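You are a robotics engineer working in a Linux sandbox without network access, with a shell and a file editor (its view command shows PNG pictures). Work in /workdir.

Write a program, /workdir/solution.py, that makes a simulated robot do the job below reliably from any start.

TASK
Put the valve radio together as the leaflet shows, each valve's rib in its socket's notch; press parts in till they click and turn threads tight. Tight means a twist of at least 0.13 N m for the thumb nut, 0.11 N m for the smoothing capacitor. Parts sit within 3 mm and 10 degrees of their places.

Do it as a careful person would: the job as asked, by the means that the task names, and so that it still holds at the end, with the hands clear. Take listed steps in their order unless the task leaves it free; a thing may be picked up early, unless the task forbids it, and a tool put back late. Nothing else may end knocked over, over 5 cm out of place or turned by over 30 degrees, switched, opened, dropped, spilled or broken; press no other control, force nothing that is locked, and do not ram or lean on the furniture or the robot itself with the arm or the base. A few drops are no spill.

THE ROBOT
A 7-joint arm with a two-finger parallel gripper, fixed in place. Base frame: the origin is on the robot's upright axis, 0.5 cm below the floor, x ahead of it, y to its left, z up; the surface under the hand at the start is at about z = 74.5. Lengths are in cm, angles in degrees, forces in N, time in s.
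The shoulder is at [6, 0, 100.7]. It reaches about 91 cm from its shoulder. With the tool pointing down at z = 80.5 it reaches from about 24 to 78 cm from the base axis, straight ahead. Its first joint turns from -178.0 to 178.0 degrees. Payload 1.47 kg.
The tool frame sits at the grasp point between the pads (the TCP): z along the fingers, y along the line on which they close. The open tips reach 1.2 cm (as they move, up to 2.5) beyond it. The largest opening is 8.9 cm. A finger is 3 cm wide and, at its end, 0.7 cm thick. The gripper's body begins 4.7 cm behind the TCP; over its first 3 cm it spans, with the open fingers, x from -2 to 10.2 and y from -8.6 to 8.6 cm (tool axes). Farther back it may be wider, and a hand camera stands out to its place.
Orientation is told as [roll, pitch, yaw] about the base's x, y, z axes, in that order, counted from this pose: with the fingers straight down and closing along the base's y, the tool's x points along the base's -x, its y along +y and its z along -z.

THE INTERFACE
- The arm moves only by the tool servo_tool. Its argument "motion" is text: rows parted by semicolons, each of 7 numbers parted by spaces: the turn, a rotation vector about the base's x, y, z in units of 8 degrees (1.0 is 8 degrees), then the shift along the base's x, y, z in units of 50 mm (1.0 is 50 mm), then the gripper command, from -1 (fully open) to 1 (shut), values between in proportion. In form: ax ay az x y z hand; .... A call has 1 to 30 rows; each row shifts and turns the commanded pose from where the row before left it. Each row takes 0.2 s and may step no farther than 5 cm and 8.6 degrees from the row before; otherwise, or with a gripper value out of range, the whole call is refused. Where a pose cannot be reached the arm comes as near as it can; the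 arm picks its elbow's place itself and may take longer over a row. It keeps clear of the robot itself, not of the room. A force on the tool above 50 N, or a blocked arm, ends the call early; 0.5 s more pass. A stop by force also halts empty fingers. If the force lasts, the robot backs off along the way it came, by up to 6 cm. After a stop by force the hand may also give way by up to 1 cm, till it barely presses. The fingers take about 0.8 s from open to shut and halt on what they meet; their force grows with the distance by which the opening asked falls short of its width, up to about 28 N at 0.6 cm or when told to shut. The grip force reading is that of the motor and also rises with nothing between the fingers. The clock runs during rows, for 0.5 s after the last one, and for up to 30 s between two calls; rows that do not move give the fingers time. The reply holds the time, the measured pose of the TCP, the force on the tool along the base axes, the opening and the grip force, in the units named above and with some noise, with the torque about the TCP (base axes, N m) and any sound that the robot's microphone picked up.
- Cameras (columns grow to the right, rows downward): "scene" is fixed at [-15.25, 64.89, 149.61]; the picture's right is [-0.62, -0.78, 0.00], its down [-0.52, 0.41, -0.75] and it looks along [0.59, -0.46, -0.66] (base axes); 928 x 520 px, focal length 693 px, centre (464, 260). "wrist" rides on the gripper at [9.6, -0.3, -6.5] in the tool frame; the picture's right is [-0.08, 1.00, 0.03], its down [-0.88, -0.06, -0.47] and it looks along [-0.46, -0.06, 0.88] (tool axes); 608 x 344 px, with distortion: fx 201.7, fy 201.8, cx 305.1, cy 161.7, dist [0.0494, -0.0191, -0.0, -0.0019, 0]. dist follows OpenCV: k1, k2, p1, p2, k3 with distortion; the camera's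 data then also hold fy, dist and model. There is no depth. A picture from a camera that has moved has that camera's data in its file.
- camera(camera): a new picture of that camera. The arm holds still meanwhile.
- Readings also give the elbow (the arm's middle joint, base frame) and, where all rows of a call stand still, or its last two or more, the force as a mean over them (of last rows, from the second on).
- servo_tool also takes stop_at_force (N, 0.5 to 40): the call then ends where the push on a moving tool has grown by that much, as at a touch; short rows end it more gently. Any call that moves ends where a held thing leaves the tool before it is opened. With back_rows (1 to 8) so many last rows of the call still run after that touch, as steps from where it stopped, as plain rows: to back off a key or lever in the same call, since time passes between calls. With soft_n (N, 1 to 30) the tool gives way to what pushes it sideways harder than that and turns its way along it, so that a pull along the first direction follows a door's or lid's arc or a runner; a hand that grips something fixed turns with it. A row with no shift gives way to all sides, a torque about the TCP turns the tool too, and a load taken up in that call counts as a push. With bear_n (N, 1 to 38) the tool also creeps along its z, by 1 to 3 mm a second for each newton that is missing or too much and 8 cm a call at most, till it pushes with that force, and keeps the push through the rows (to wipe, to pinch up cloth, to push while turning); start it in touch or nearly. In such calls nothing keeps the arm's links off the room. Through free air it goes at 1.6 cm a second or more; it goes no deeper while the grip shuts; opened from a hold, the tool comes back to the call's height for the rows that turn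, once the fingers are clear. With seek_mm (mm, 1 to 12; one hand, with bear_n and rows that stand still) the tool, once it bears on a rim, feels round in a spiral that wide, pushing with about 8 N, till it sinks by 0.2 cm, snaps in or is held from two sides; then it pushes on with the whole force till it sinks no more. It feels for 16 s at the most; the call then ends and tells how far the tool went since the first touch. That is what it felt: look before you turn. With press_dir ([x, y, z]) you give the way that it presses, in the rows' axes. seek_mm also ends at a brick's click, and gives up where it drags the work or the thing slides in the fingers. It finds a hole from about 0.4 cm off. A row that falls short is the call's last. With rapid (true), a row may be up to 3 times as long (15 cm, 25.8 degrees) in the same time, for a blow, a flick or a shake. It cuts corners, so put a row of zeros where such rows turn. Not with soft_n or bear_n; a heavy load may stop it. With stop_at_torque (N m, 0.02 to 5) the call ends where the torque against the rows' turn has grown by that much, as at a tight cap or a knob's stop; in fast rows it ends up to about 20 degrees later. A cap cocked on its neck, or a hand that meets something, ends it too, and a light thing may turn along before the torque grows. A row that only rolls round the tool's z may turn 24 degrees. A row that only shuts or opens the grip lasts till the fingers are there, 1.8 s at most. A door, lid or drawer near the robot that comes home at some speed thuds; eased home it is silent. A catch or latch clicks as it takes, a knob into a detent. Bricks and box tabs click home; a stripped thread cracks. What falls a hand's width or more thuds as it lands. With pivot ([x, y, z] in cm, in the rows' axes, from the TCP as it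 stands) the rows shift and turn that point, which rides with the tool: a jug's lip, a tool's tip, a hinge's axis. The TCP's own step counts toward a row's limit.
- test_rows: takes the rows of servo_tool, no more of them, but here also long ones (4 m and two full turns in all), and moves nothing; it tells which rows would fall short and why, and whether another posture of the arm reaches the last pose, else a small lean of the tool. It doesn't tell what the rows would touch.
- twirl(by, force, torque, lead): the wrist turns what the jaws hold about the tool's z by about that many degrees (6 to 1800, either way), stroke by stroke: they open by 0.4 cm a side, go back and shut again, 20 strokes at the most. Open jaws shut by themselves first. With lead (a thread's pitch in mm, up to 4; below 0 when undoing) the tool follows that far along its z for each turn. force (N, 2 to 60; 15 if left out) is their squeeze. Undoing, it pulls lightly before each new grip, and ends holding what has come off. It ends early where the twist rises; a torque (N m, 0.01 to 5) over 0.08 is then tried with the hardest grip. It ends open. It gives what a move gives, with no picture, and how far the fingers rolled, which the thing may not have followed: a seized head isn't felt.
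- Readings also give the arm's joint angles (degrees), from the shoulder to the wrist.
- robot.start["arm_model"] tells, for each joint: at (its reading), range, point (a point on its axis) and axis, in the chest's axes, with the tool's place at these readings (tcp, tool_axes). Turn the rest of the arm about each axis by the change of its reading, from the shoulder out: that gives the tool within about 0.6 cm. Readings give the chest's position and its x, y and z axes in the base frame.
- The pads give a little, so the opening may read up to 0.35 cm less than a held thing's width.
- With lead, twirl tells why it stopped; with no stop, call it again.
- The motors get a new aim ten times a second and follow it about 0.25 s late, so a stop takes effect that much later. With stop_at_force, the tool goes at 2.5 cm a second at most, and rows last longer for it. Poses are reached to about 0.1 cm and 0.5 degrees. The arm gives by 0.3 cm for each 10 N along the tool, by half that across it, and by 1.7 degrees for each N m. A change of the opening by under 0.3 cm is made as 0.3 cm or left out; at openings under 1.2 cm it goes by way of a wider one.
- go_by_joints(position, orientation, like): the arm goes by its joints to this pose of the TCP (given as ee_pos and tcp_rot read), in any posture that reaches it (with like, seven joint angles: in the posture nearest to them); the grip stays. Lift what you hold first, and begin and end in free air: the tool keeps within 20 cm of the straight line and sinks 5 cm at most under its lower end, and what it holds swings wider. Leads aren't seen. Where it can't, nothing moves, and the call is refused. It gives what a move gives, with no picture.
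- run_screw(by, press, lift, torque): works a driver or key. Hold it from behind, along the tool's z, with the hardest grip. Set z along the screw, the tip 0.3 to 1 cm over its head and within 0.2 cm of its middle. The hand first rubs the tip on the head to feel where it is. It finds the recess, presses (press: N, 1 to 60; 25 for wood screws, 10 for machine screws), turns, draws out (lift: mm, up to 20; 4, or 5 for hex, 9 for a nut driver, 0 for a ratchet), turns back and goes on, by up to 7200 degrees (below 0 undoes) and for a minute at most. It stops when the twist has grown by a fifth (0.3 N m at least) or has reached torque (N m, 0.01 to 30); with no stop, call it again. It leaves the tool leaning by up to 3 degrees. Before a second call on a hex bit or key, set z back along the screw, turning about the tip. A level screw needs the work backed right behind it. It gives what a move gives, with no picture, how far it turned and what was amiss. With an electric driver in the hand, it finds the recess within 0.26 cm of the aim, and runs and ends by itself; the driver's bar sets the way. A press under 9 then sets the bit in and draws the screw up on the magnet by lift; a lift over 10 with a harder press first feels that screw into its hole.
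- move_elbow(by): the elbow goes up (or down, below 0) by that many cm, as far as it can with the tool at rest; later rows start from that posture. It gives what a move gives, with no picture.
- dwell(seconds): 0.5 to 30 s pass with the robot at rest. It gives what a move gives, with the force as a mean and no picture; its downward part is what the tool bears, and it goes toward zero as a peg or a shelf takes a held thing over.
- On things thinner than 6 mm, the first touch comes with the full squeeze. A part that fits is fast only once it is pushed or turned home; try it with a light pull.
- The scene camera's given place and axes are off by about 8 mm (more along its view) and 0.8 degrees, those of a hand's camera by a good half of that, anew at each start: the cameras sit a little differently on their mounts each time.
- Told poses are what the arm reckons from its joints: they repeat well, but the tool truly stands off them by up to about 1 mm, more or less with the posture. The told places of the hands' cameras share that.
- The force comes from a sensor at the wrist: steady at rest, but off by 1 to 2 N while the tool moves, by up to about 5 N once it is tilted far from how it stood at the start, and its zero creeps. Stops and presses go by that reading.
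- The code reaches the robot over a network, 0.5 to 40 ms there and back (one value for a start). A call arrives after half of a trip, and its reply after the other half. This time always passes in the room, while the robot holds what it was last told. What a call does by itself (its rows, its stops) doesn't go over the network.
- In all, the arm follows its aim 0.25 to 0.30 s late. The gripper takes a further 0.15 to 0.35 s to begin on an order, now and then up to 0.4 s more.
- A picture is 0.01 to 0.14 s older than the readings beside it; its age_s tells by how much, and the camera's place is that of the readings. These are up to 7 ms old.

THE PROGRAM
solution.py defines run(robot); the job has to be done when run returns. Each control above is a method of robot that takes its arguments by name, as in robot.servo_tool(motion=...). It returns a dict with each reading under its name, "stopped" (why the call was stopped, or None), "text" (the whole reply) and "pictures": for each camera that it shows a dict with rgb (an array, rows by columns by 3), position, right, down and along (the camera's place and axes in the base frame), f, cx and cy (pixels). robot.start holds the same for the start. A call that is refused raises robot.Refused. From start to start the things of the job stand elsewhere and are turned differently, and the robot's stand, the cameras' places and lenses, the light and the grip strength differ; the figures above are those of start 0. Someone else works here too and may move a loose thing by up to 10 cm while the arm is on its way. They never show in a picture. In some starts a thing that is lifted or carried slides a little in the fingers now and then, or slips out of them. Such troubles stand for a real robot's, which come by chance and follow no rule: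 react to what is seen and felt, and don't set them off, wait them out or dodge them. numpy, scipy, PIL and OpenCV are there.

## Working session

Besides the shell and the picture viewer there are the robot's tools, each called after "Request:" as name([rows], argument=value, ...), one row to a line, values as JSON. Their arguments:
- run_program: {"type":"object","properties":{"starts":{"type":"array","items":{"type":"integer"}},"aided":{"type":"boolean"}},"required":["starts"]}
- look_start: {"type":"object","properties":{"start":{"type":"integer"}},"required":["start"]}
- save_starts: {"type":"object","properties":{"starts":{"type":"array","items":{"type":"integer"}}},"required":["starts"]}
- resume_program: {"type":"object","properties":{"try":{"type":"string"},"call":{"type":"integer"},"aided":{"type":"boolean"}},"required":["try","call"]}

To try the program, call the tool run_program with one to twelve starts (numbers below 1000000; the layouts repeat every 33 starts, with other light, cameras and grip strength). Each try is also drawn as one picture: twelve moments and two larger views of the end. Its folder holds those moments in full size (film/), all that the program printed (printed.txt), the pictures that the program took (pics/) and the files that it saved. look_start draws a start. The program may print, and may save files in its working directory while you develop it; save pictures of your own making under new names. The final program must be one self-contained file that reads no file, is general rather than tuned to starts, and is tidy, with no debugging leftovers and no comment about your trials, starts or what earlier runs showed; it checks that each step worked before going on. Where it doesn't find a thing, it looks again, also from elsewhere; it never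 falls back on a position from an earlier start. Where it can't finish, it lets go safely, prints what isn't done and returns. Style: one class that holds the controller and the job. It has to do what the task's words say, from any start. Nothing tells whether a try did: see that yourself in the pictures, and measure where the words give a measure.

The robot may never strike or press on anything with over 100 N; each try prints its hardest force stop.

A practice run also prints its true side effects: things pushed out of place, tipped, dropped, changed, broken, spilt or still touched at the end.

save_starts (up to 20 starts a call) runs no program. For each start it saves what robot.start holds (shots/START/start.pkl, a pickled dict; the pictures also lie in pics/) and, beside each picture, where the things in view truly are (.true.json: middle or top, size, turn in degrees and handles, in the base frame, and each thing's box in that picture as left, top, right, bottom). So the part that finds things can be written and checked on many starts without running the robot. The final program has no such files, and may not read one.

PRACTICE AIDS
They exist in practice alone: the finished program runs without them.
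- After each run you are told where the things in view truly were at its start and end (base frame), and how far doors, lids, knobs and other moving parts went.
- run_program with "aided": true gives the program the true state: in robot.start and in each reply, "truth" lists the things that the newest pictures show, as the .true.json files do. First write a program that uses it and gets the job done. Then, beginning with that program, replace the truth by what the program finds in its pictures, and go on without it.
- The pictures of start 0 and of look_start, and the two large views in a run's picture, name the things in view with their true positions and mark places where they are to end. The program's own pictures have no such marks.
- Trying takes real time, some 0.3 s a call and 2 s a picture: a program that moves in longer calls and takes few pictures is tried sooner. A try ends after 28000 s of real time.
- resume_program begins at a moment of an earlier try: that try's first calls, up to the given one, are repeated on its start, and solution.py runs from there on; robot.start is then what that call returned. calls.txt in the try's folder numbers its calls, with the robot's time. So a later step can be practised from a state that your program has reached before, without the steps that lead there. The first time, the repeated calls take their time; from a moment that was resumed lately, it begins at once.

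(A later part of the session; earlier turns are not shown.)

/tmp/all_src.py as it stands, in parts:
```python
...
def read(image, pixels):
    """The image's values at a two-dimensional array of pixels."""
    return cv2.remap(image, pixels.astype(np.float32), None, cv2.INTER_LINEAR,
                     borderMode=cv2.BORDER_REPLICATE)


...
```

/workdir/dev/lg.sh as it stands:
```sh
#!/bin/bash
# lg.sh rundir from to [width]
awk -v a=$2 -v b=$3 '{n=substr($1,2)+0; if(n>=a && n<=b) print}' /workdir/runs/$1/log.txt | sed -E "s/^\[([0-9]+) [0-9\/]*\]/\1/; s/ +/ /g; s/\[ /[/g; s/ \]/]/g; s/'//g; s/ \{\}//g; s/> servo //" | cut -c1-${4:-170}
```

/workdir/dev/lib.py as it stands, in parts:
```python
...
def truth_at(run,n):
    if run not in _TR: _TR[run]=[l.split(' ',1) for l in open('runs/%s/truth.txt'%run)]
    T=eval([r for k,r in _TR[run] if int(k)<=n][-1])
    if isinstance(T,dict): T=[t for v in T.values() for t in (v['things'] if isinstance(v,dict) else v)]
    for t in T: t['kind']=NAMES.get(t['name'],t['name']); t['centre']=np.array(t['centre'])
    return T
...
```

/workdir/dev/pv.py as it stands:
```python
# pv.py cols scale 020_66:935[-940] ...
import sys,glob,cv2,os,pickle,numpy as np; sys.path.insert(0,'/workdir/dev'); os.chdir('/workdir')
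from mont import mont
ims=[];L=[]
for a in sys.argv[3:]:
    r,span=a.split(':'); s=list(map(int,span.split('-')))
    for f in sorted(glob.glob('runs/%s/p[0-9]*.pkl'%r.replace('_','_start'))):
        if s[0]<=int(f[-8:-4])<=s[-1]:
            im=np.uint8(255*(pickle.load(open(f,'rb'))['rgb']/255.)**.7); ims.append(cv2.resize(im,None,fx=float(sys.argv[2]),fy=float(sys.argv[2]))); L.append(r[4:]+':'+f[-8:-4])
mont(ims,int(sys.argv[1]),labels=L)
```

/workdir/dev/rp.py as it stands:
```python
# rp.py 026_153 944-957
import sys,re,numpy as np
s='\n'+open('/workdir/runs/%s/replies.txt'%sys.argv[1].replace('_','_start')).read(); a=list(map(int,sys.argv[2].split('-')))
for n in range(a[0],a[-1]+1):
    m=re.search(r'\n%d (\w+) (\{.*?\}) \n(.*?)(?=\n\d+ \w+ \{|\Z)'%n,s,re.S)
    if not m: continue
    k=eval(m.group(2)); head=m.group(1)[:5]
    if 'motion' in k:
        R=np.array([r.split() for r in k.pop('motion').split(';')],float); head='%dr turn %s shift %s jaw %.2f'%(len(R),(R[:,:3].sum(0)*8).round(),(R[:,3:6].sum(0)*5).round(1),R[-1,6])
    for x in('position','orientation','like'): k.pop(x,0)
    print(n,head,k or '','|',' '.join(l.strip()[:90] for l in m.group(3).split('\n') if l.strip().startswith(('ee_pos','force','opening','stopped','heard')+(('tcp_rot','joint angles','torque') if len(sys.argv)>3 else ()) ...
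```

View /workdir/v/m.png

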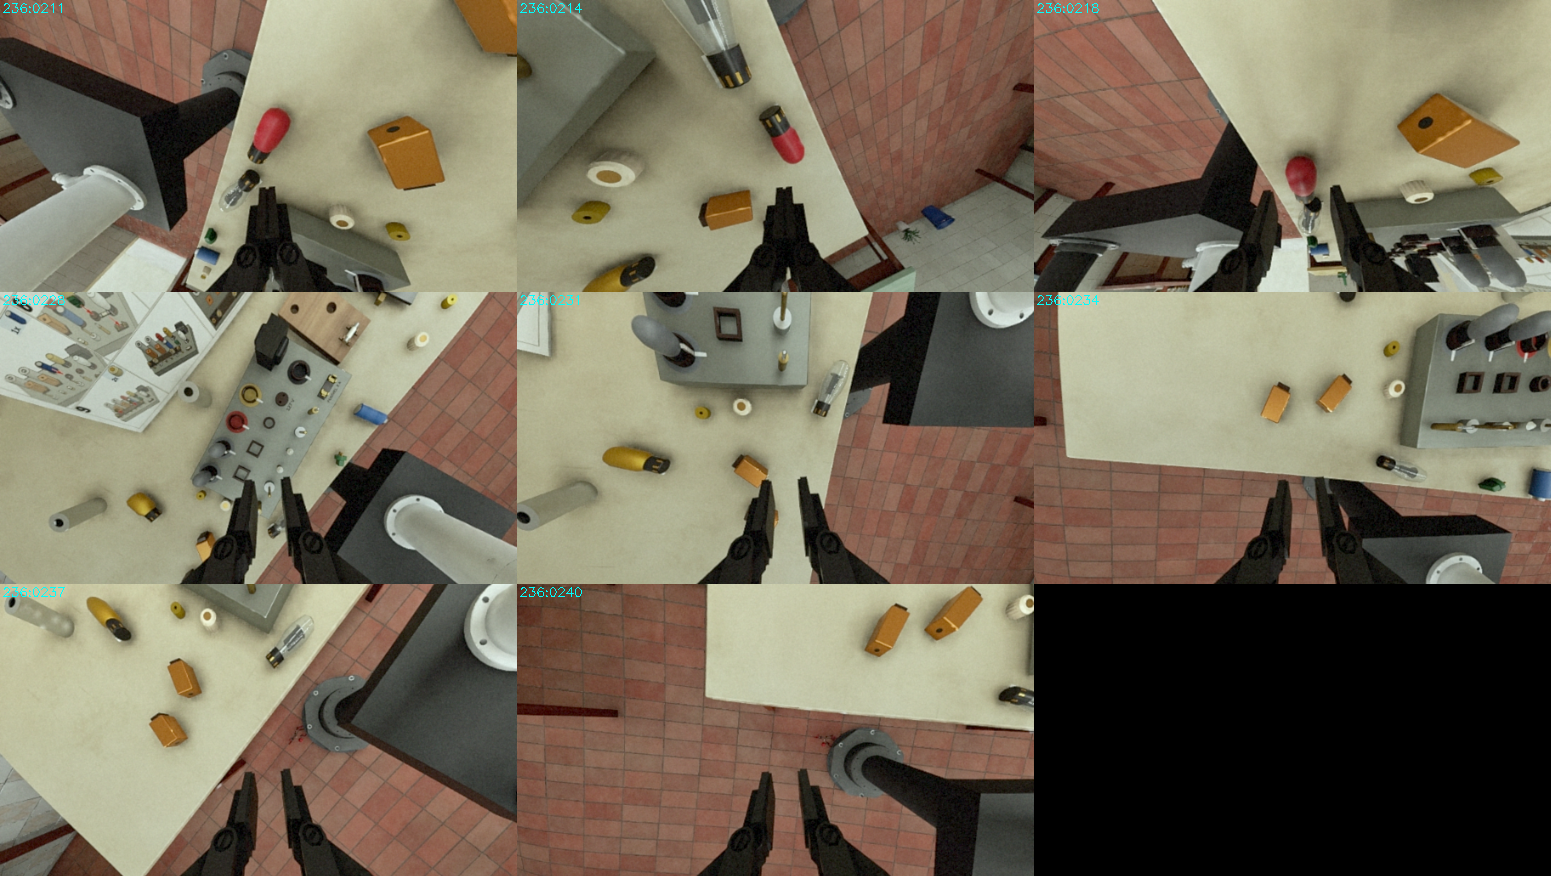

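```bash
cd /workdir && dev/lg.sh 034_start217 1075 1540 150 | grep -v 'bear\|twirl\|^[0-9]* z \|{' | head -90
```

```text
1120 look nut [(0.17, 0.31, 0)] [36.04 -11.55 75.82] 
1128 look nut [(0.22, 0.33, 0)] [35.95 -11.61 75.94] 
1135 look nut [(-1.0, 0.34, 93)] [35.02 -11.64 75.45] 
1135 stock nut 0.34 [35.02 -11.64 75.45] 93.86
1143 look nut [(-1.0, 0.4, 94)] [34.98 -11.44 75.11] 
1143 MARGINS (1.0, 0.25)
1143 MARGINS (0.7, 0.1)
1143 MARGINS (0.6, -0.1)
1143 plan nut 10.96 lean 38.02 38.02 to [60.55 -13.39 74.71] 94.82
1148 last look 0.12 [0.36 -0.18]
1152 TROUBLE a move was stopped: stopped in row 3: the held thing left the tool; the commanded pose is now the measured one [(mount, 2011), (insert, 1
1158 chassis 0.6 0.92 [0.05 0.] 0.04
1167 forget block 0.04
1167 stock block 0.82 [44.48 -10.43 74.65] 0.0
1173 look nut [(0.22, 0.67, 86)] [38.48 -27.34 74.18] 
1179 look nut [(-1.0, 0.53, 106)] [38.4 -27.5 73.86] 
1185 look nut [(0.14, 0.52, 87)] [49.64 -25.27 74.6] 
1191 look nut [(-1.0, 0.49, 83)] [53.96 -25.58 74.4] 
1197 look nut [(-1.0, 0.26, 47)] [46.81 10.14 78.78] 
1203 look nut [(0.26, 0.58, 90)] [39.9 -30.95 74.18] 
1209 look nut [(-1.0, 0.52, 73)] [39.68 -30.97 73.81] 
1215 look nut [(0.13, 0.66, 87)] [50.61 -24.9 74.67] 
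1221 look nut [(0.29, 0.67, 97)] [52.89 -22.25 74.43] 
1230 look nut [(-1.0, 0.52, 119)] [48.46 11.49 79.69] 
1236 look nut [(0.11, 0.12, 0)] [51.7 4.33 74.25] 
1288 look nut [(0.29, 0.66, 88)] [39.85 -31.01 74.16] 
1294 look nut [(-1.0, 0.52, 72)] [39.7 -30.98 73.87] 
1300 look nut [(-1.0, 0.28, 85)] [36.89 -10. 77.46] 
1306 look nut [(-1.0, 0.38, 95)] [38.11 -27.25 74.25] 
1312 look nut [(0.26, 0.64, 92)] [38.48 -27.32 74.2] 
1318 look nut [(0.27, 0.69, 89)] [39.86 -31.04 74.23] 
1324 look nut [(-1.0, 0.51, 73)] [39.71 -30.99 73.84] 
1330 look nut [(-1.0, 0.34, 94)] [38.07 -10.53 75.67] 
1336 look nut [(0.23, 0.33, 95)] [37.84 -11.82 76.15] 
1342 look nut [(-1.0, 0.4, 101)] [38.18 -27.27 74.23] 
1396 look nut [(0.28, 0.3, 86)] [44.21 -15.09 76.15] 
1402 look nut [(0.11, 0.08, 11)] [50.47 11.25 77.97] 
1408 look nut [(-1.0, 0.28, 91)] [39.79 -14.9 76.18] 
1415 look nut [(-1.0, 0.42, 80)] [46.4 10.06 77.91] 
1421 look nut [(0.15, 0.05, 0)] [51.11 11.73 74.25] 
1427 look nut [(-1.0, 0.45, 116)] [47.17 10.45 80.52] 
1435 look nut [(0.14, 0.11, 84)] [47.67 9.05 79.13] 
1487 look nut [(-1.0, 0.3, 98)] [37.5 -11.23 75.9] 
1487 stock nut 0.65 [52.5 -14.42 74.48] 88.9
1494 look nut [(-1.0, 0.7, 64)] [52.36 -14.81 74.38] 
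1494 MARGINS (1.0, 0.25)
1494 MARGINS (0.7, 0.1)
1494 MARGINS (0.6, -0.1)
1494 MARGINS (0.6, -0.35)
1494 TROUBLE there is no way to grip the nut [(mount, 2011), (insert, 1984), (make_ready, 1866)]
1499 chassis 0.55 0.88 [-0.04 -0.02] 0.01
1505 look nut [(-1.0, 0.52, 67)] [52.46 -14.56 74.1] 
1505 MARGINS (1.0, 0.25)
1505 MARGINS (0.7, 0.1)
1505 MARGINS (0.6, -0.1)
1505 MARGINS (0.6, -0.35)
1505 TROUBLE there is no way to grip the nut [(mount, 2011), (insert, 1984), (make_ready, 1866)]
1510 chassis 0.48 0.82 [-0.01 0.05] -0.08
1516 look nut [(-1.0, 0.46, 92)] [52.46 -14.1 74.75] 
1516 MARGINS (1.0, 0.25)
1516 MARGINS (0.7, 0.1)
1516 MARGINS (0.6, -0.1)
1516 MARGINS (0.6, -0.35)
1516 plan nut 13.73 lean 30.0 30.0 to [61.2 -12.5 74.67] 92.61
1520 last look 0.25 [0.32 -0.3]
1523 TROUBLE the nut is not in the fingers as it should be [(mount, 2011), (insert, 1984), (make_ready, 1867), (take, 1789), (check_grip, 1793)]
1529 chassis 0.53 0.81 [0.02 0.02] 0.0
```

```bash
cd /workdir && dev/lg.sh 034_start217 880 1075 150 | grep -v 'bear\|twirl\|{' | head -40; python3 dev/rp.py 034_217 947-951 x | cut -c1-280; rm -f v/m.png;  python3 dev/pv.py 3 0.85 034_217:935-966 034_217:1143-1148 034_217:1494; python3 - <<'E'
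exec(open('/workdir/dev/lib.py').read())
for n in (940,946,960,966,1143,1170,1494): print(n,[(t['centre'],t['tilt']) for t in truth_at('034_start217',n) if t['kind']=='nut'])
E
```

```text
880 last look 0.71 [-0.02 0.]
887 in hand nut 0.91 0.92 [-0.04 -0. -0.03] [0. -2.35 0.]
887 chassis 0.21 0.53 [0.1 -0.09] -0.4
889 LEFT nut 0.48 of 0.9
935 top at -0.03
936 DONE nut True -0.03
942 look nut [(0.83, 0.78, 0)] [26.96 3.68 74.18] 
942 plan nut 10.06 lean 15.0 15.0 to [60.63 -12.76 73.63] 0.0
947 last look 0.72 [0.05 -0.02]
950 TROUBLE a move was stopped: stopped in row 3: the held thing left the tool; the commanded pose is now the measured one [(mount, 2011), (insert, 19
956 chassis 0.55 0.89 [-0.1 0.09] -0.08
971 look nut [(0.19, 0.21, 0)] [35.33 -13.39 76.06] 
977 look nut [(-1.0, 0.3, 81)] [36.28 -10.32 76.52] 
984 look nut [(0.22, 0.71, 0)] [27.06 18.02 74.28] 
1035 look nut [(0.26, 0.67, 90)] [39.88 -30.99 74.2] 
1041 look nut [(-1.0, 0.52, 106)] [39.68 -30.99 73.82] 
1048 look nut [(0.2, 0.29, 0)] [36.07 -11.52 75.86] 
1054 look nut [(0.24, 0.69, 90)] [39.88 -31.01 74.21] 
1060 look nut [(-1.0, 0.52, 73)] [39.7 -30.95 73.85] 
1068 look nut [(0.25, 0.3, 0)] [35.99 -11.56 75.84] 
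948 8r turn [-0. -0.  0.] shift [-0.8  0.3 -2.9] jaw 0.25 {'stop_at_force': 6.0} | ee_pos: [26.32, 3.91, 76.76] tcp_rot: [0.0, 15.1, -14.9] force: [0.0, -0.1, 0.6] torque: [0.02, -0.02, 0.03] opening: 3.28 joint angles: [7.4, -14.0, -0.7, 169.3, 8.5, 39.1, -165.7]
949 1r turn [0. 0. 0.] shift [0. 0. 0.] jaw 1.00  | ee_pos: [26.31, 3.91, 76.76] tcp_rot: [0.1, 14.6, -14.9] force: [0.1, -0.1, 0.5] torque: [0.02, 0.0, 0.03] opening: 1.99 joint angles: [7.4, -14.5, -0.6, 169.8, 8.5, 38.6, -165.5]
950 3r turn [0. 0. 0.] shift [0. 0. 3.] jaw 1.00  | ee_pos: [26.33, 3.88, 79.77] tcp_rot: [0.1, 14.6, -14.9] force: [-0.1, -0.1, 0.3] torque: [0.02, -0.02, 0.04] opening: 0.0 joint angles: [6.8, -22.4, -0.6, 168.9, 6.9, 47.3, -164.1] stopped in row 3: the held thing left the tool
951 3r turn [0. 0. 0.] shift [0. 0. 0.] jaw 1.00  | ee_pos: [26.32, 3.88, 79.76] tcp_rot: [0.1, 14.6, -14.9] force: [-0.1, 0.1, 0.5] torque: [-0.01, -0.02, 0.04] opening: 0.0 joint angles: [6.8, -22.3, -0.6, 168.9, 6.9, 47.3, -164.1] heard: thud
940 [(array([27. ,  3.7, 74.2]), 0), (array([33.6, 30.5, 82.3]), 0)]
946 [(array([27. ,  3.7, 74.2]), 0), (array([33.6, 30.5, 82.3]), 0)]
960 [(array([16.4,  6.2,  5.2]), 180), (array([33.6, 30.5, 82.3]), 0)]
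966 [(array([16.4,  6.2,  5.2]), 180), (array([33.6, 30.5, 82.3]), 0)]
1143 [(array([16.4,  6.2,  5.2]), 180), (array([33.6, 30.5, 82.3]), 0)]
1170 [(array([16.4,  6.2,  5.2]), 180), (array([33.6, 30.5, 82.3]), 0)]
1494 [(array([16.4,  6.2,  5.2]), 180), (array([33.6, 30.5, 82.3]), 0)]
```

View /workdir/v/m.png

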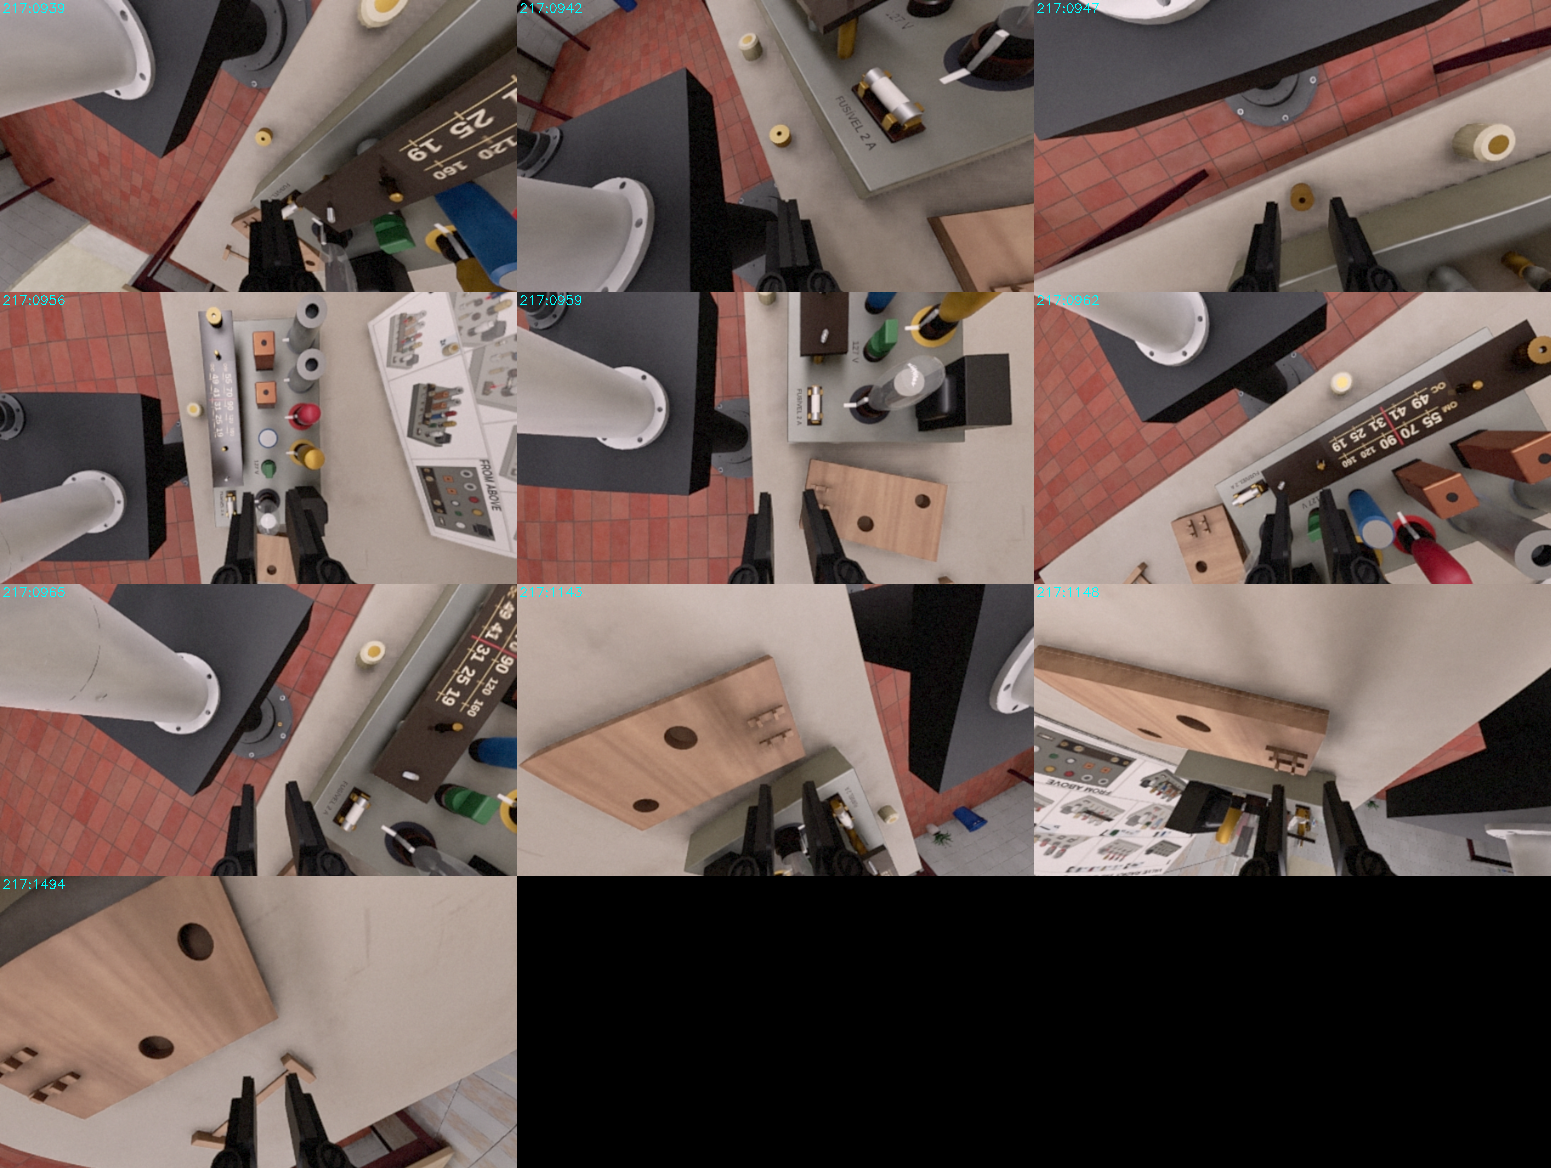

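```bash
cd /workdir && grep -n "fuse" runs/034_start238/log.txt | cut -c1-160; n=$(grep "DONE fuse" runs/034_start238/log.txt | sed 's/\[\([0-9]*\) .*/\1/'); dev/lg.sh 034_start238 $((n-32)) $((n+8)) 170; rm -f v/m.png; python3 dev/pv.py 2 1.3 034_238:$((n-30))-$((n+14))
```

```text
22:[94 149/231] look fuse [(0.55, 0.29, 91)] [47.98  9.47 76.78] 
23:[94 149/231] stock fuse 0.29 [47.98  9.47 76.78] 91.36
240:[674 1114/1287] look fuse [(0.53, 0.32, 91)] [48.04  9.46 76.74] 
241:[674 1114/1287] plan fuse 1.83 lean 0.0 0.0 to [41.21 22.36 79.44] 90.0
243:[685 1128/1301] in hand fuse 0.82 0.82 [-0.02  0.   -0.  ] [-0.   -0.05 -0.  ]
245:[687 1132/1308] LEFT fuse 0.49 of 0.6
261:[704 1153/1338] DONE fuse False 0.16
674 look fuse [(0.53, 0.32, 91)] [48.04 9.46 76.74] 
674 plan fuse 1.83 lean 0.0 0.0 to [41.21 22.36 79.44] 90.0
678 last look 0.29 [-0. 0.03]
685 in hand fuse 0.82 0.82 [-0.02 0. -0.] [-0. -0.05 -0.]
685 chassis 0.29 0.6 [0.02 -0.01] -0.05
687 LEFT fuse 0.49 of 0.6
695 top at 0.43
696 {bear_n: 8} z 82.66 F [-3.2 -1.4 8.7] T [-0.16 0.11 0.01] open 0.00
696 after bear 8 [0.01 0.02 -0.04] [-3.2 -1.4 8.7]
697 {bear_n: 16} z 82.58 F [-6. -1.2 16.7] T [-0.26 0.16 0.] open 0.00
697 after bear 16 [-0.02 0.03 -0.12] [-6. -1.2 16.7]
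698 {bear_n: 24} z 82.42 F [-10. -1.7 25.4] T [-0.31 0.23 -0.03] open 0.00
698 after bear 24 [-0.07 0.08 -0.28] [-10. -1.7 25.4]
699 {bear_n: 31} z 82.41 F [-9.9 -2.1 31.9] T [-0.34 0.16 -0.01] open 0.00
699 after bear 31 [-0.08 0.07 -0.29] [-9.9 -2.1 31.9]
700 {bear_n: 38} z 82.40 F [-11.6 -1.6 37.8] T [-0.31 0.21 -0.03] open 0.00
700 after bear 38 [-0.09 0.07 -0.3] [-11.6 -1.6 37.8]
701 {bear_n: 38} z 82.40 F [-10.6 1. 36.8] T [-0.29 0.19 -0.05] open 0.00
701 after bear 38 [-0.09 0.06 -0.3] [-10.6 1. 36.8]
702 after bear 44 [-0.09 0.07 -0.3] [-13.4 -0.8 43.7]
703 {bear_n: 1.5} z 82.50 F [-3. -0.1 3.9] T [-0.18 0.04 -0.02] open 0.00
704 DONE fuse False 0.16
```

View /workdir/v/m.png

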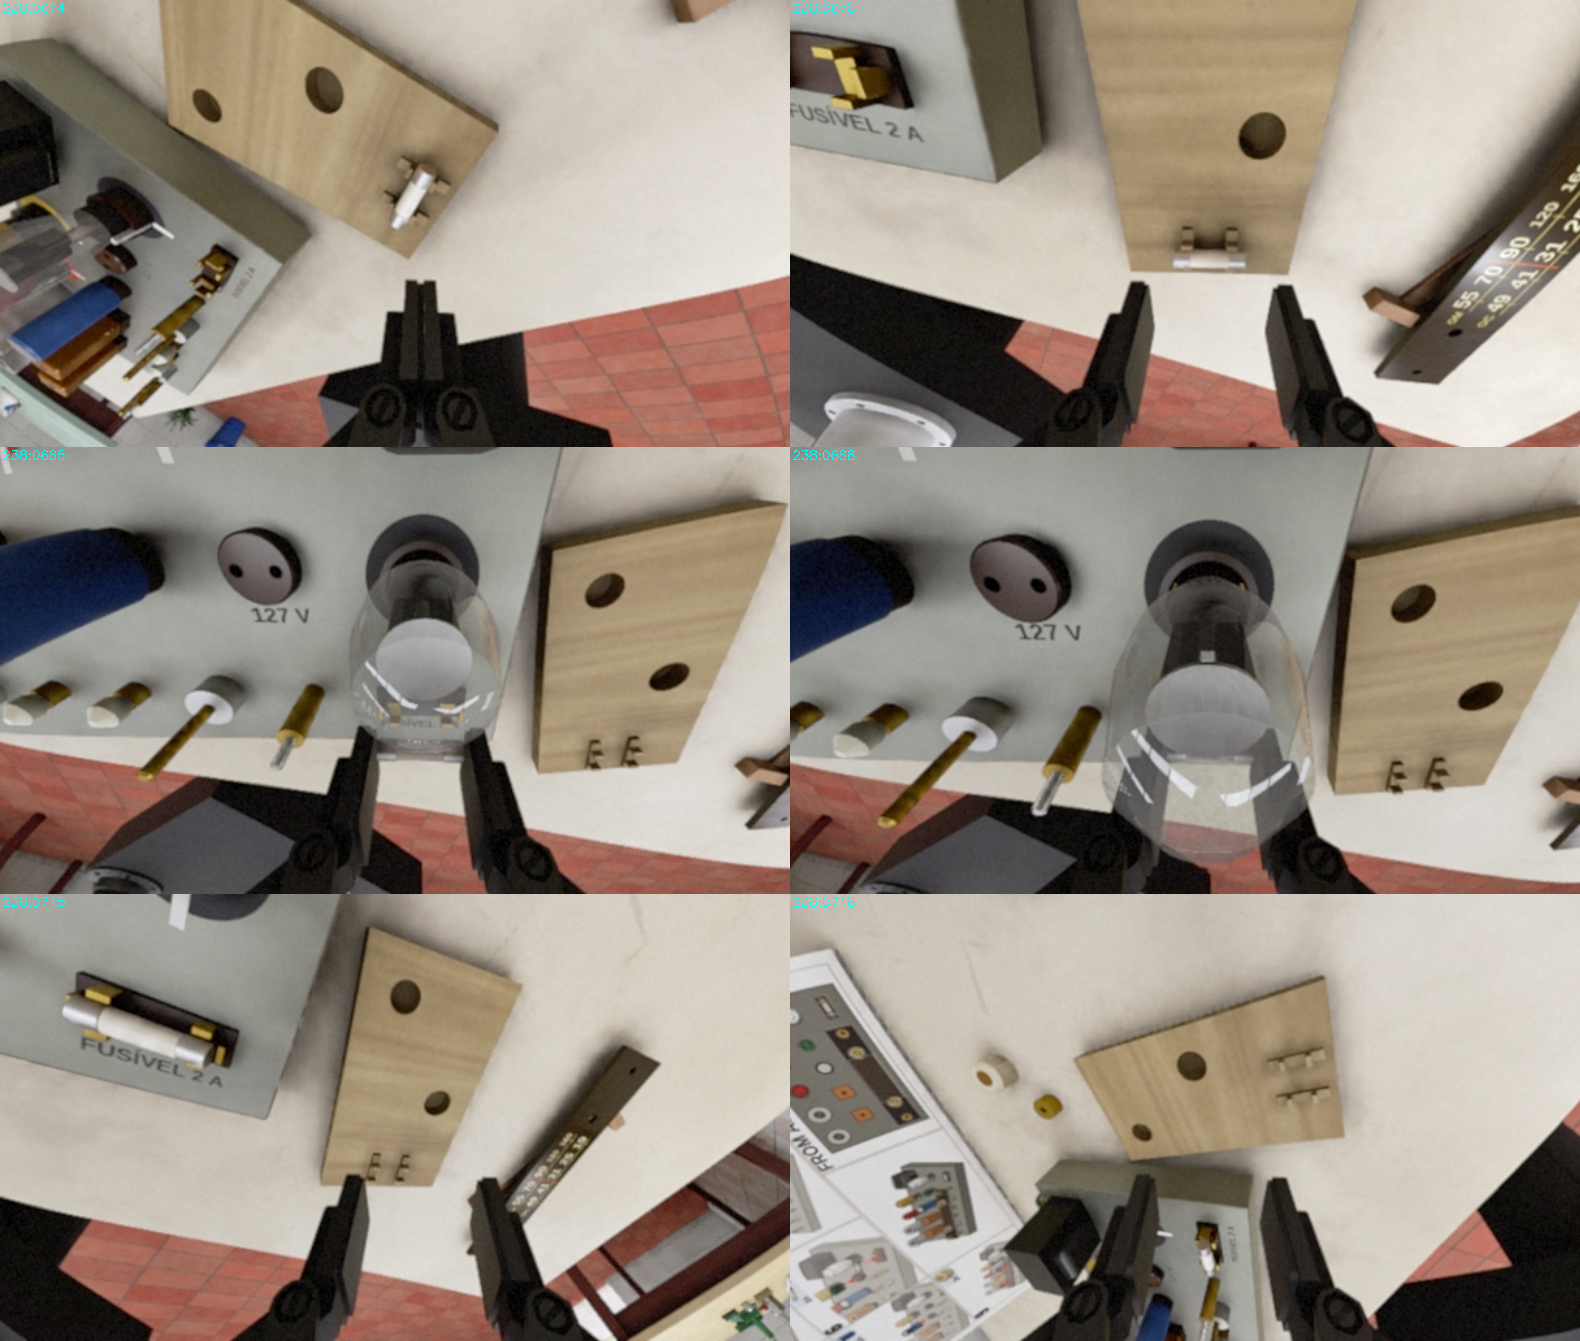

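```bash
cd /workdir && for d in runs/034_* runs/030_*; do grep -A22 "LEFT fuse" $d/log.txt | sed '/DONE fuse/q' | grep "LEFT\|top at\|DONE\|heard" | sed 's/^\[[^]]*\] *//; s/> servo {.bear_n.: \([0-9.]*\)}.*/\1N/' | tr '\n' '|'; echo; done; python3 dev/rp.py 034_238 686-712 x | sed 's/tcp_rot.*force:/F/; s/joint.*//' | cut -c1-190 | grep -v "bear_n"
```

```text
LEFT fuse 0.51 of 0.6|top at 0.48|16N|DONE fuse True -0.02|
LEFT fuse 0.36 of 0.6|top at 0.37|16N|DONE fuse True -0.01|
LEFT fuse 0.55 of 0.6|top at 0.45|16N|DONE fuse True -0.01|
LEFT fuse 0.31 of 0.6|top at 0.41|16N|DONE fuse True 0.08|
LEFT fuse 0.36 of 0.6|top at 0.43|16N|DONE fuse True 0.03|
LEFT fuse 0.41 of 0.6|top at 0.45|24N|DONE fuse True -0.03|
LEFT fuse 0.51 of 0.6|top at 0.41|16N|DONE fuse True -0.02|

LEFT fuse 0.49 of 0.6|top at 0.46|24N|DONE fuse True -0.0|
LEFT fuse 0.49 of 0.6|top at 0.43|DONE fuse False 0.16|
LEFT fuse 0.46 of 0.6|top at 0.41|16N|DONE fuse True -0.07|
LEFT fuse 0.34 of 0.6|top at 0.4|16N|DONE fuse True 0.02|

LEFT fuse 0.53 of 0.6|top at 0.42|16N|DONE fuse True -0.04|
LEFT fuse 0.43 of 0.6|top at 0.44|16N|DONE fuse True -0.08|
LEFT fuse 0.38 of 0.6|top at 0.41|16N|DONE fuse True -0.02|
LEFT fuse 0.34 of 0.6|top at 0.42|24N|DONE fuse True 0.02|

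686 2r turn [-0. -0. -0.] shift [ 0.  -0.  -0.7] jaw 1.00  | ee_pos: [41.24, 22.33, 83.22] F [-0.4, 0.5, 0.2] torque: [-0.1, -0.06, 0.0] opening: 3.63 
687 16r turn [-0. -0. -0.] shift [-0.   0.  -1.9] jaw 1.00 {'stop_at_force': 4} | ee_pos: [41.24, 22.32, 82.22] F [0.2, 0.7, -0.2] torque: [-0.18, -0.06, 0.06] opening: 3.63 
689 1r turn [0. 0. 0.] shift [0. 0. 0.] jaw 0.01  | ee_pos: [41.24, 22.32, 82.22] F [-0.2, 0.6, 0.1] torque: [-0.14, -0.04, 0.01] opening: 4.44 
690 1r turn [0. 0. 0.] shift [0. 0. 0.] jaw 0.01  | ee_pos: [41.24, 22.33, 82.22] F [0.0, 0.7, 0.2] torque: [-0.14, -0.01, 0.01] opening: 4.44 
691 3r turn [0. 0. 0.] shift [-0.   0.   4.5] jaw 0.01  | ee_pos: [41.23, 22.28, 86.78] F [-0.2, 0.6, 0.0] torque: [-0.13, -0.04, 0.0] opening: 4.44 
692 2r turn [ 0. -0.  0.] shift [-0.   0.  -1.9] jaw 0.01  | ee_pos: [41.23, 22.36, 84.87] F [-0.1, 0.6, 0.4] torque: [-0.13, -0.02, 0.0] opening: 4.44 
693 1r turn [0. 0. 0.] shift [0. 0. 0.] jaw 1.00  | ee_pos: [41.2, 22.35, 84.84] F [0.3, 0.3, 0.4] torque: [-0.09, 0.04, 0.01] opening: 0.0 
694 2r turn [ 0. -0.  0.] shift [-0.   0.  -1.3] jaw 1.00  | ee_pos: [41.24, 22.39, 83.49] F [0.1, 0.7, 0.2] torque: [-0.15, 0.03, 0.0] opening: 0.0 
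695 14r turn [ 0. -0.  0.] shift [-0.  -0.  -1.7] jaw 1.00 {'stop_at_force': 3} | ee_pos: [41.26, 22.41, 82.7] F [-0.1, 0.8, 0.9] torque: [-0.18, 0.0, -0.01] opening: 0.0 
702 3r turn [0. 0. 0.] shift [-0.1 -0.  -0.2] jaw 1.00  | ee_pos: [41.17, 22.48, 82.4] F [-13.4, -0.8, 43.7] torque: [-0.33, 0.25, -0.04] opening: 0.0 
704 3r turn [0. 0. 0.] shift [0. 0. 3.] jaw 1.00  | ee_pos: [41.27, 22.4, 85.37] F [0.1, 1.2, 0.0] torque: [-0.22, 0.03, 0.0] opening: 0.0 
705 1r turn [0. 0. 0.] shift [0. 0. 0.] jaw 0.01  | ee_pos: [41.25, 22.4, 85.37] F [0.3, 1.0, -0.5] torque: [-0.19, 0.05, 0.0] opening: 4.37 
706 3r turn [ 0. -0.  0.] shift [ 0.  -0.1  1.3] jaw 0.01  | ee_pos: [41.31, 22.3, 86.69] F [-0.2, 0.4, 0.1] torque: [-0.11, -0.05, 0.0] opening: 4.37 
707 12r turn [0. 0. 0.] shift [-0.  -0.  -4.5] jaw 0.01 {'stop_at_force': 6} | ee_pos: [41.31, 22.34, 82.21] F [-0.4, 0.6, 0.3] torque: [-0.13, -0.05, 0.0] opening: 4.37 
708 1r turn [0. 0. 0.] shift [0. 0. 0.] jaw 1.00  | ee_pos: [42.38, 21.75, 82.97] F [13.9, -12.0, 9.0] torque: [-0.4, -0.28, 0.03] opening: 0.12 
709 13r turn [0. 0. 0.] shift [0.  0.  1.5] jaw 1.00 {'stop_at_force': 4} | ee_pos: [41.3, 22.34, 82.49] F [0.1, 0.7, 0.9] torque: [-0.12, 0.11, -0.01] opening: 0.0 
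710 2r turn [0. 0. 0.] shift [-0.1 -0.  -0.3] jaw 1.00  | ee_pos: [41.31, 22.34, 82.47] F [-0.4, 0.2, 5.7] torque: [-0.19, 0.09, 0.0] opening: 0.0 
711 1r turn [0. 0. 0.] shift [0. 0. 0.] jaw 0.01  | ee_pos: [41.29, 22.31, 82.47] F [0.0, 0.6, -0.1] torque: [-0.13, 0.0, -0.01] opening: 4.44 
712 4r turn [0. 0. 0.] shift [-0.   0.   4.5] jaw 0.01  | ee_pos: [41.21, 22.29, 86.71] F [0.2, 0.7, 0.4] torque: [-0.15, 0.03, 0.02] opening: 4.44 
```

```bash
cd /workdir && cat > solution.py <<'E'
import numpy as np
def run(robot):
    ax=np.array([0.8,-0.6,0])
    def go(d,n,**k):
        r=robot.servo_tool(motion="; ".join(["0 0 0 %f %f %f 1"%tuple(np.array(d)/5/n)]*n+["0 0 0 0 0 0 1"]*2),**k)
        print(d,k,r["ee_pos"],r["force"],r.get("heard"),r["stopped"])
    go(0*ax,1,bear_n=10)
    go(0.3*ax,4,bear_n=10); go(0*ax,2,bear_n=24); go(0*ax,2,bear_n=10)
    go(-0.6*ax,8,bear_n=10); go(0*ax,2,bear_n=24); go(0*ax,2,bear_n=10)
    go(-0.3*ax,4,bear_n=10); go(0*ax,2,bear_n=24); go(0*ax,2,bear_n=2)
E
```

```text
(no output)
```

Request:
resume_program(try="034_start238", call=703)

```text
start 238: the program ran to its end; ended at 1167 s after 10 calls; force stops 0; side effects: gram fuse is still touched; picture: runs/035_start238/film.png
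truly, at the start (base frame, cm): radio chassis middle [34.7, 35.0, 78.8], turned -37.0 degrees; round shield middle [42.4, 46.7, 77.4], turned 103.0 degrees; round shield middle [3.8, 66.0, 77.4], turned 116.0 degrees; dial plate middle [62.8, 2.8, 75.7], turned 59.0 degrees; grey radio valve middle [17.3, 51.2, 75.5], turned 107.0 degrees; grey radio valve middle [25.4, 82.0, 75.4], turned 99.0 degrees; red radio valve middle [0.9, 50.1, 75.6], turned 61.0 degrees; gold radio valve middle [34.5, 65.3, 75.8], turned -41.0 degrees; clear radio valve middle [12.4, 73.3, 75.8], turned 50.0 degrees; square coil can middle [18.5, 29.3, 75.7], turned 31.0 degrees; cream knob middle [62.4, 28.0, 75.2], turned 121.0 degrees; thumb nut middle [-1.1, 58.6, 74.9], turned -3.0 degrees; square coil can middle [22.7, 60.6, 75.7], turned 21.0 degrees; cream knob middle [13.2, 58.0, 75.2], turned -180.0 degrees; thumb nut middle [57.8, 27.2, 74.9], turned 43.0 degrees; smoothing capacitor middle [30.5, 14.1, 75.6], turned 78.0 degrees
truly, at the end (base frame, cm): radio chassis middle [34.7, 35.1, 78.8], turned -37.0 degrees; dial plate middle [62.8, 2.8, 75.7], turned 59.0 degrees; gold radio valve middle [42.1, 37.6, 81.7], turned -37.0 degrees; clear radio valve middle [44.9, 27.4, 82.2], turned -37.0 degrees; cream knob middle [62.4, 28.0, 75.2], turned 121.0 degrees; thumb nut middle [-1.1, 58.6, 74.9], turned -3.0 degrees; square coil can middle [26.2, 41.9, 81.0], turned 144.0 degrees; thumb nut middle [57.8, 27.2, 74.9], turned 43.0 degrees; smoothing capacitor middle [36.0, 34.6, 81.4], turned -60.0 degrees; voltage link middle [51.6, 38.2, 75.5], turned 133.0 degrees; cartridge fuse middle [41.2, 22.3, 79.3], turned -37.0 degrees; parts block middle [50.7, 15.1, 75.5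], turned -25.0 degrees; dial rest middle [62.9, 3.3, 74.9], turned 38.0 degrees; radio leaflet middle [65.6, 49.8, 87.3], turned -37.0 degrees
[ 0. -0.  0.] {'bear_n': 10} [41.22, 22.41, 82.46] [-5.1, -1.6, 11.0] None None
[ 0.24 -0.18  0.  ] {'bear_n': 10} [41.33, 22.41, 82.47] [-7.7, 2.0, 10.3] None None
[ 0. -0.  0.] {'bear_n': 24} [41.34, 22.42, 82.43] [-13.4, -2.6, 24.9] None None
[ 0. -0.  0.] {'bear_n': 10} [41.35, 22.42, 82.47] [-7.0, 1.2, 10.0] None None
[-0.48  0.36 -0.  ] {'bear_n': 10} [41.33, 22.43, 82.48] [-0.3, -3.6, 9.4] None None
[ 0. -0.  0.] {'bear_n': 24} [41.33, 22.44, 82.43] [-6.2, -7.0, 24.2] None None
[ 0. -0.  0.] {'bear_n': 10} [41.32, 22.44, 82.47] [1.5, -2.7, 9.4] None None
[-0.24  0.18 -0.  ] {'bear_n': 10} [41.1, 22.67, 82.42] [1.7, -2.8, 10.4] None None
[ 0. -0.  0.] {'bear_n': 24} [41.2, 22.69, 82.24] [-2.9, -6.0, 25.0] snap None
[ 0. -0.  0.] {'bear_n': 2} [40.82, 22.68, 82.25] [1.5, 0.0, 2.3] None None
```

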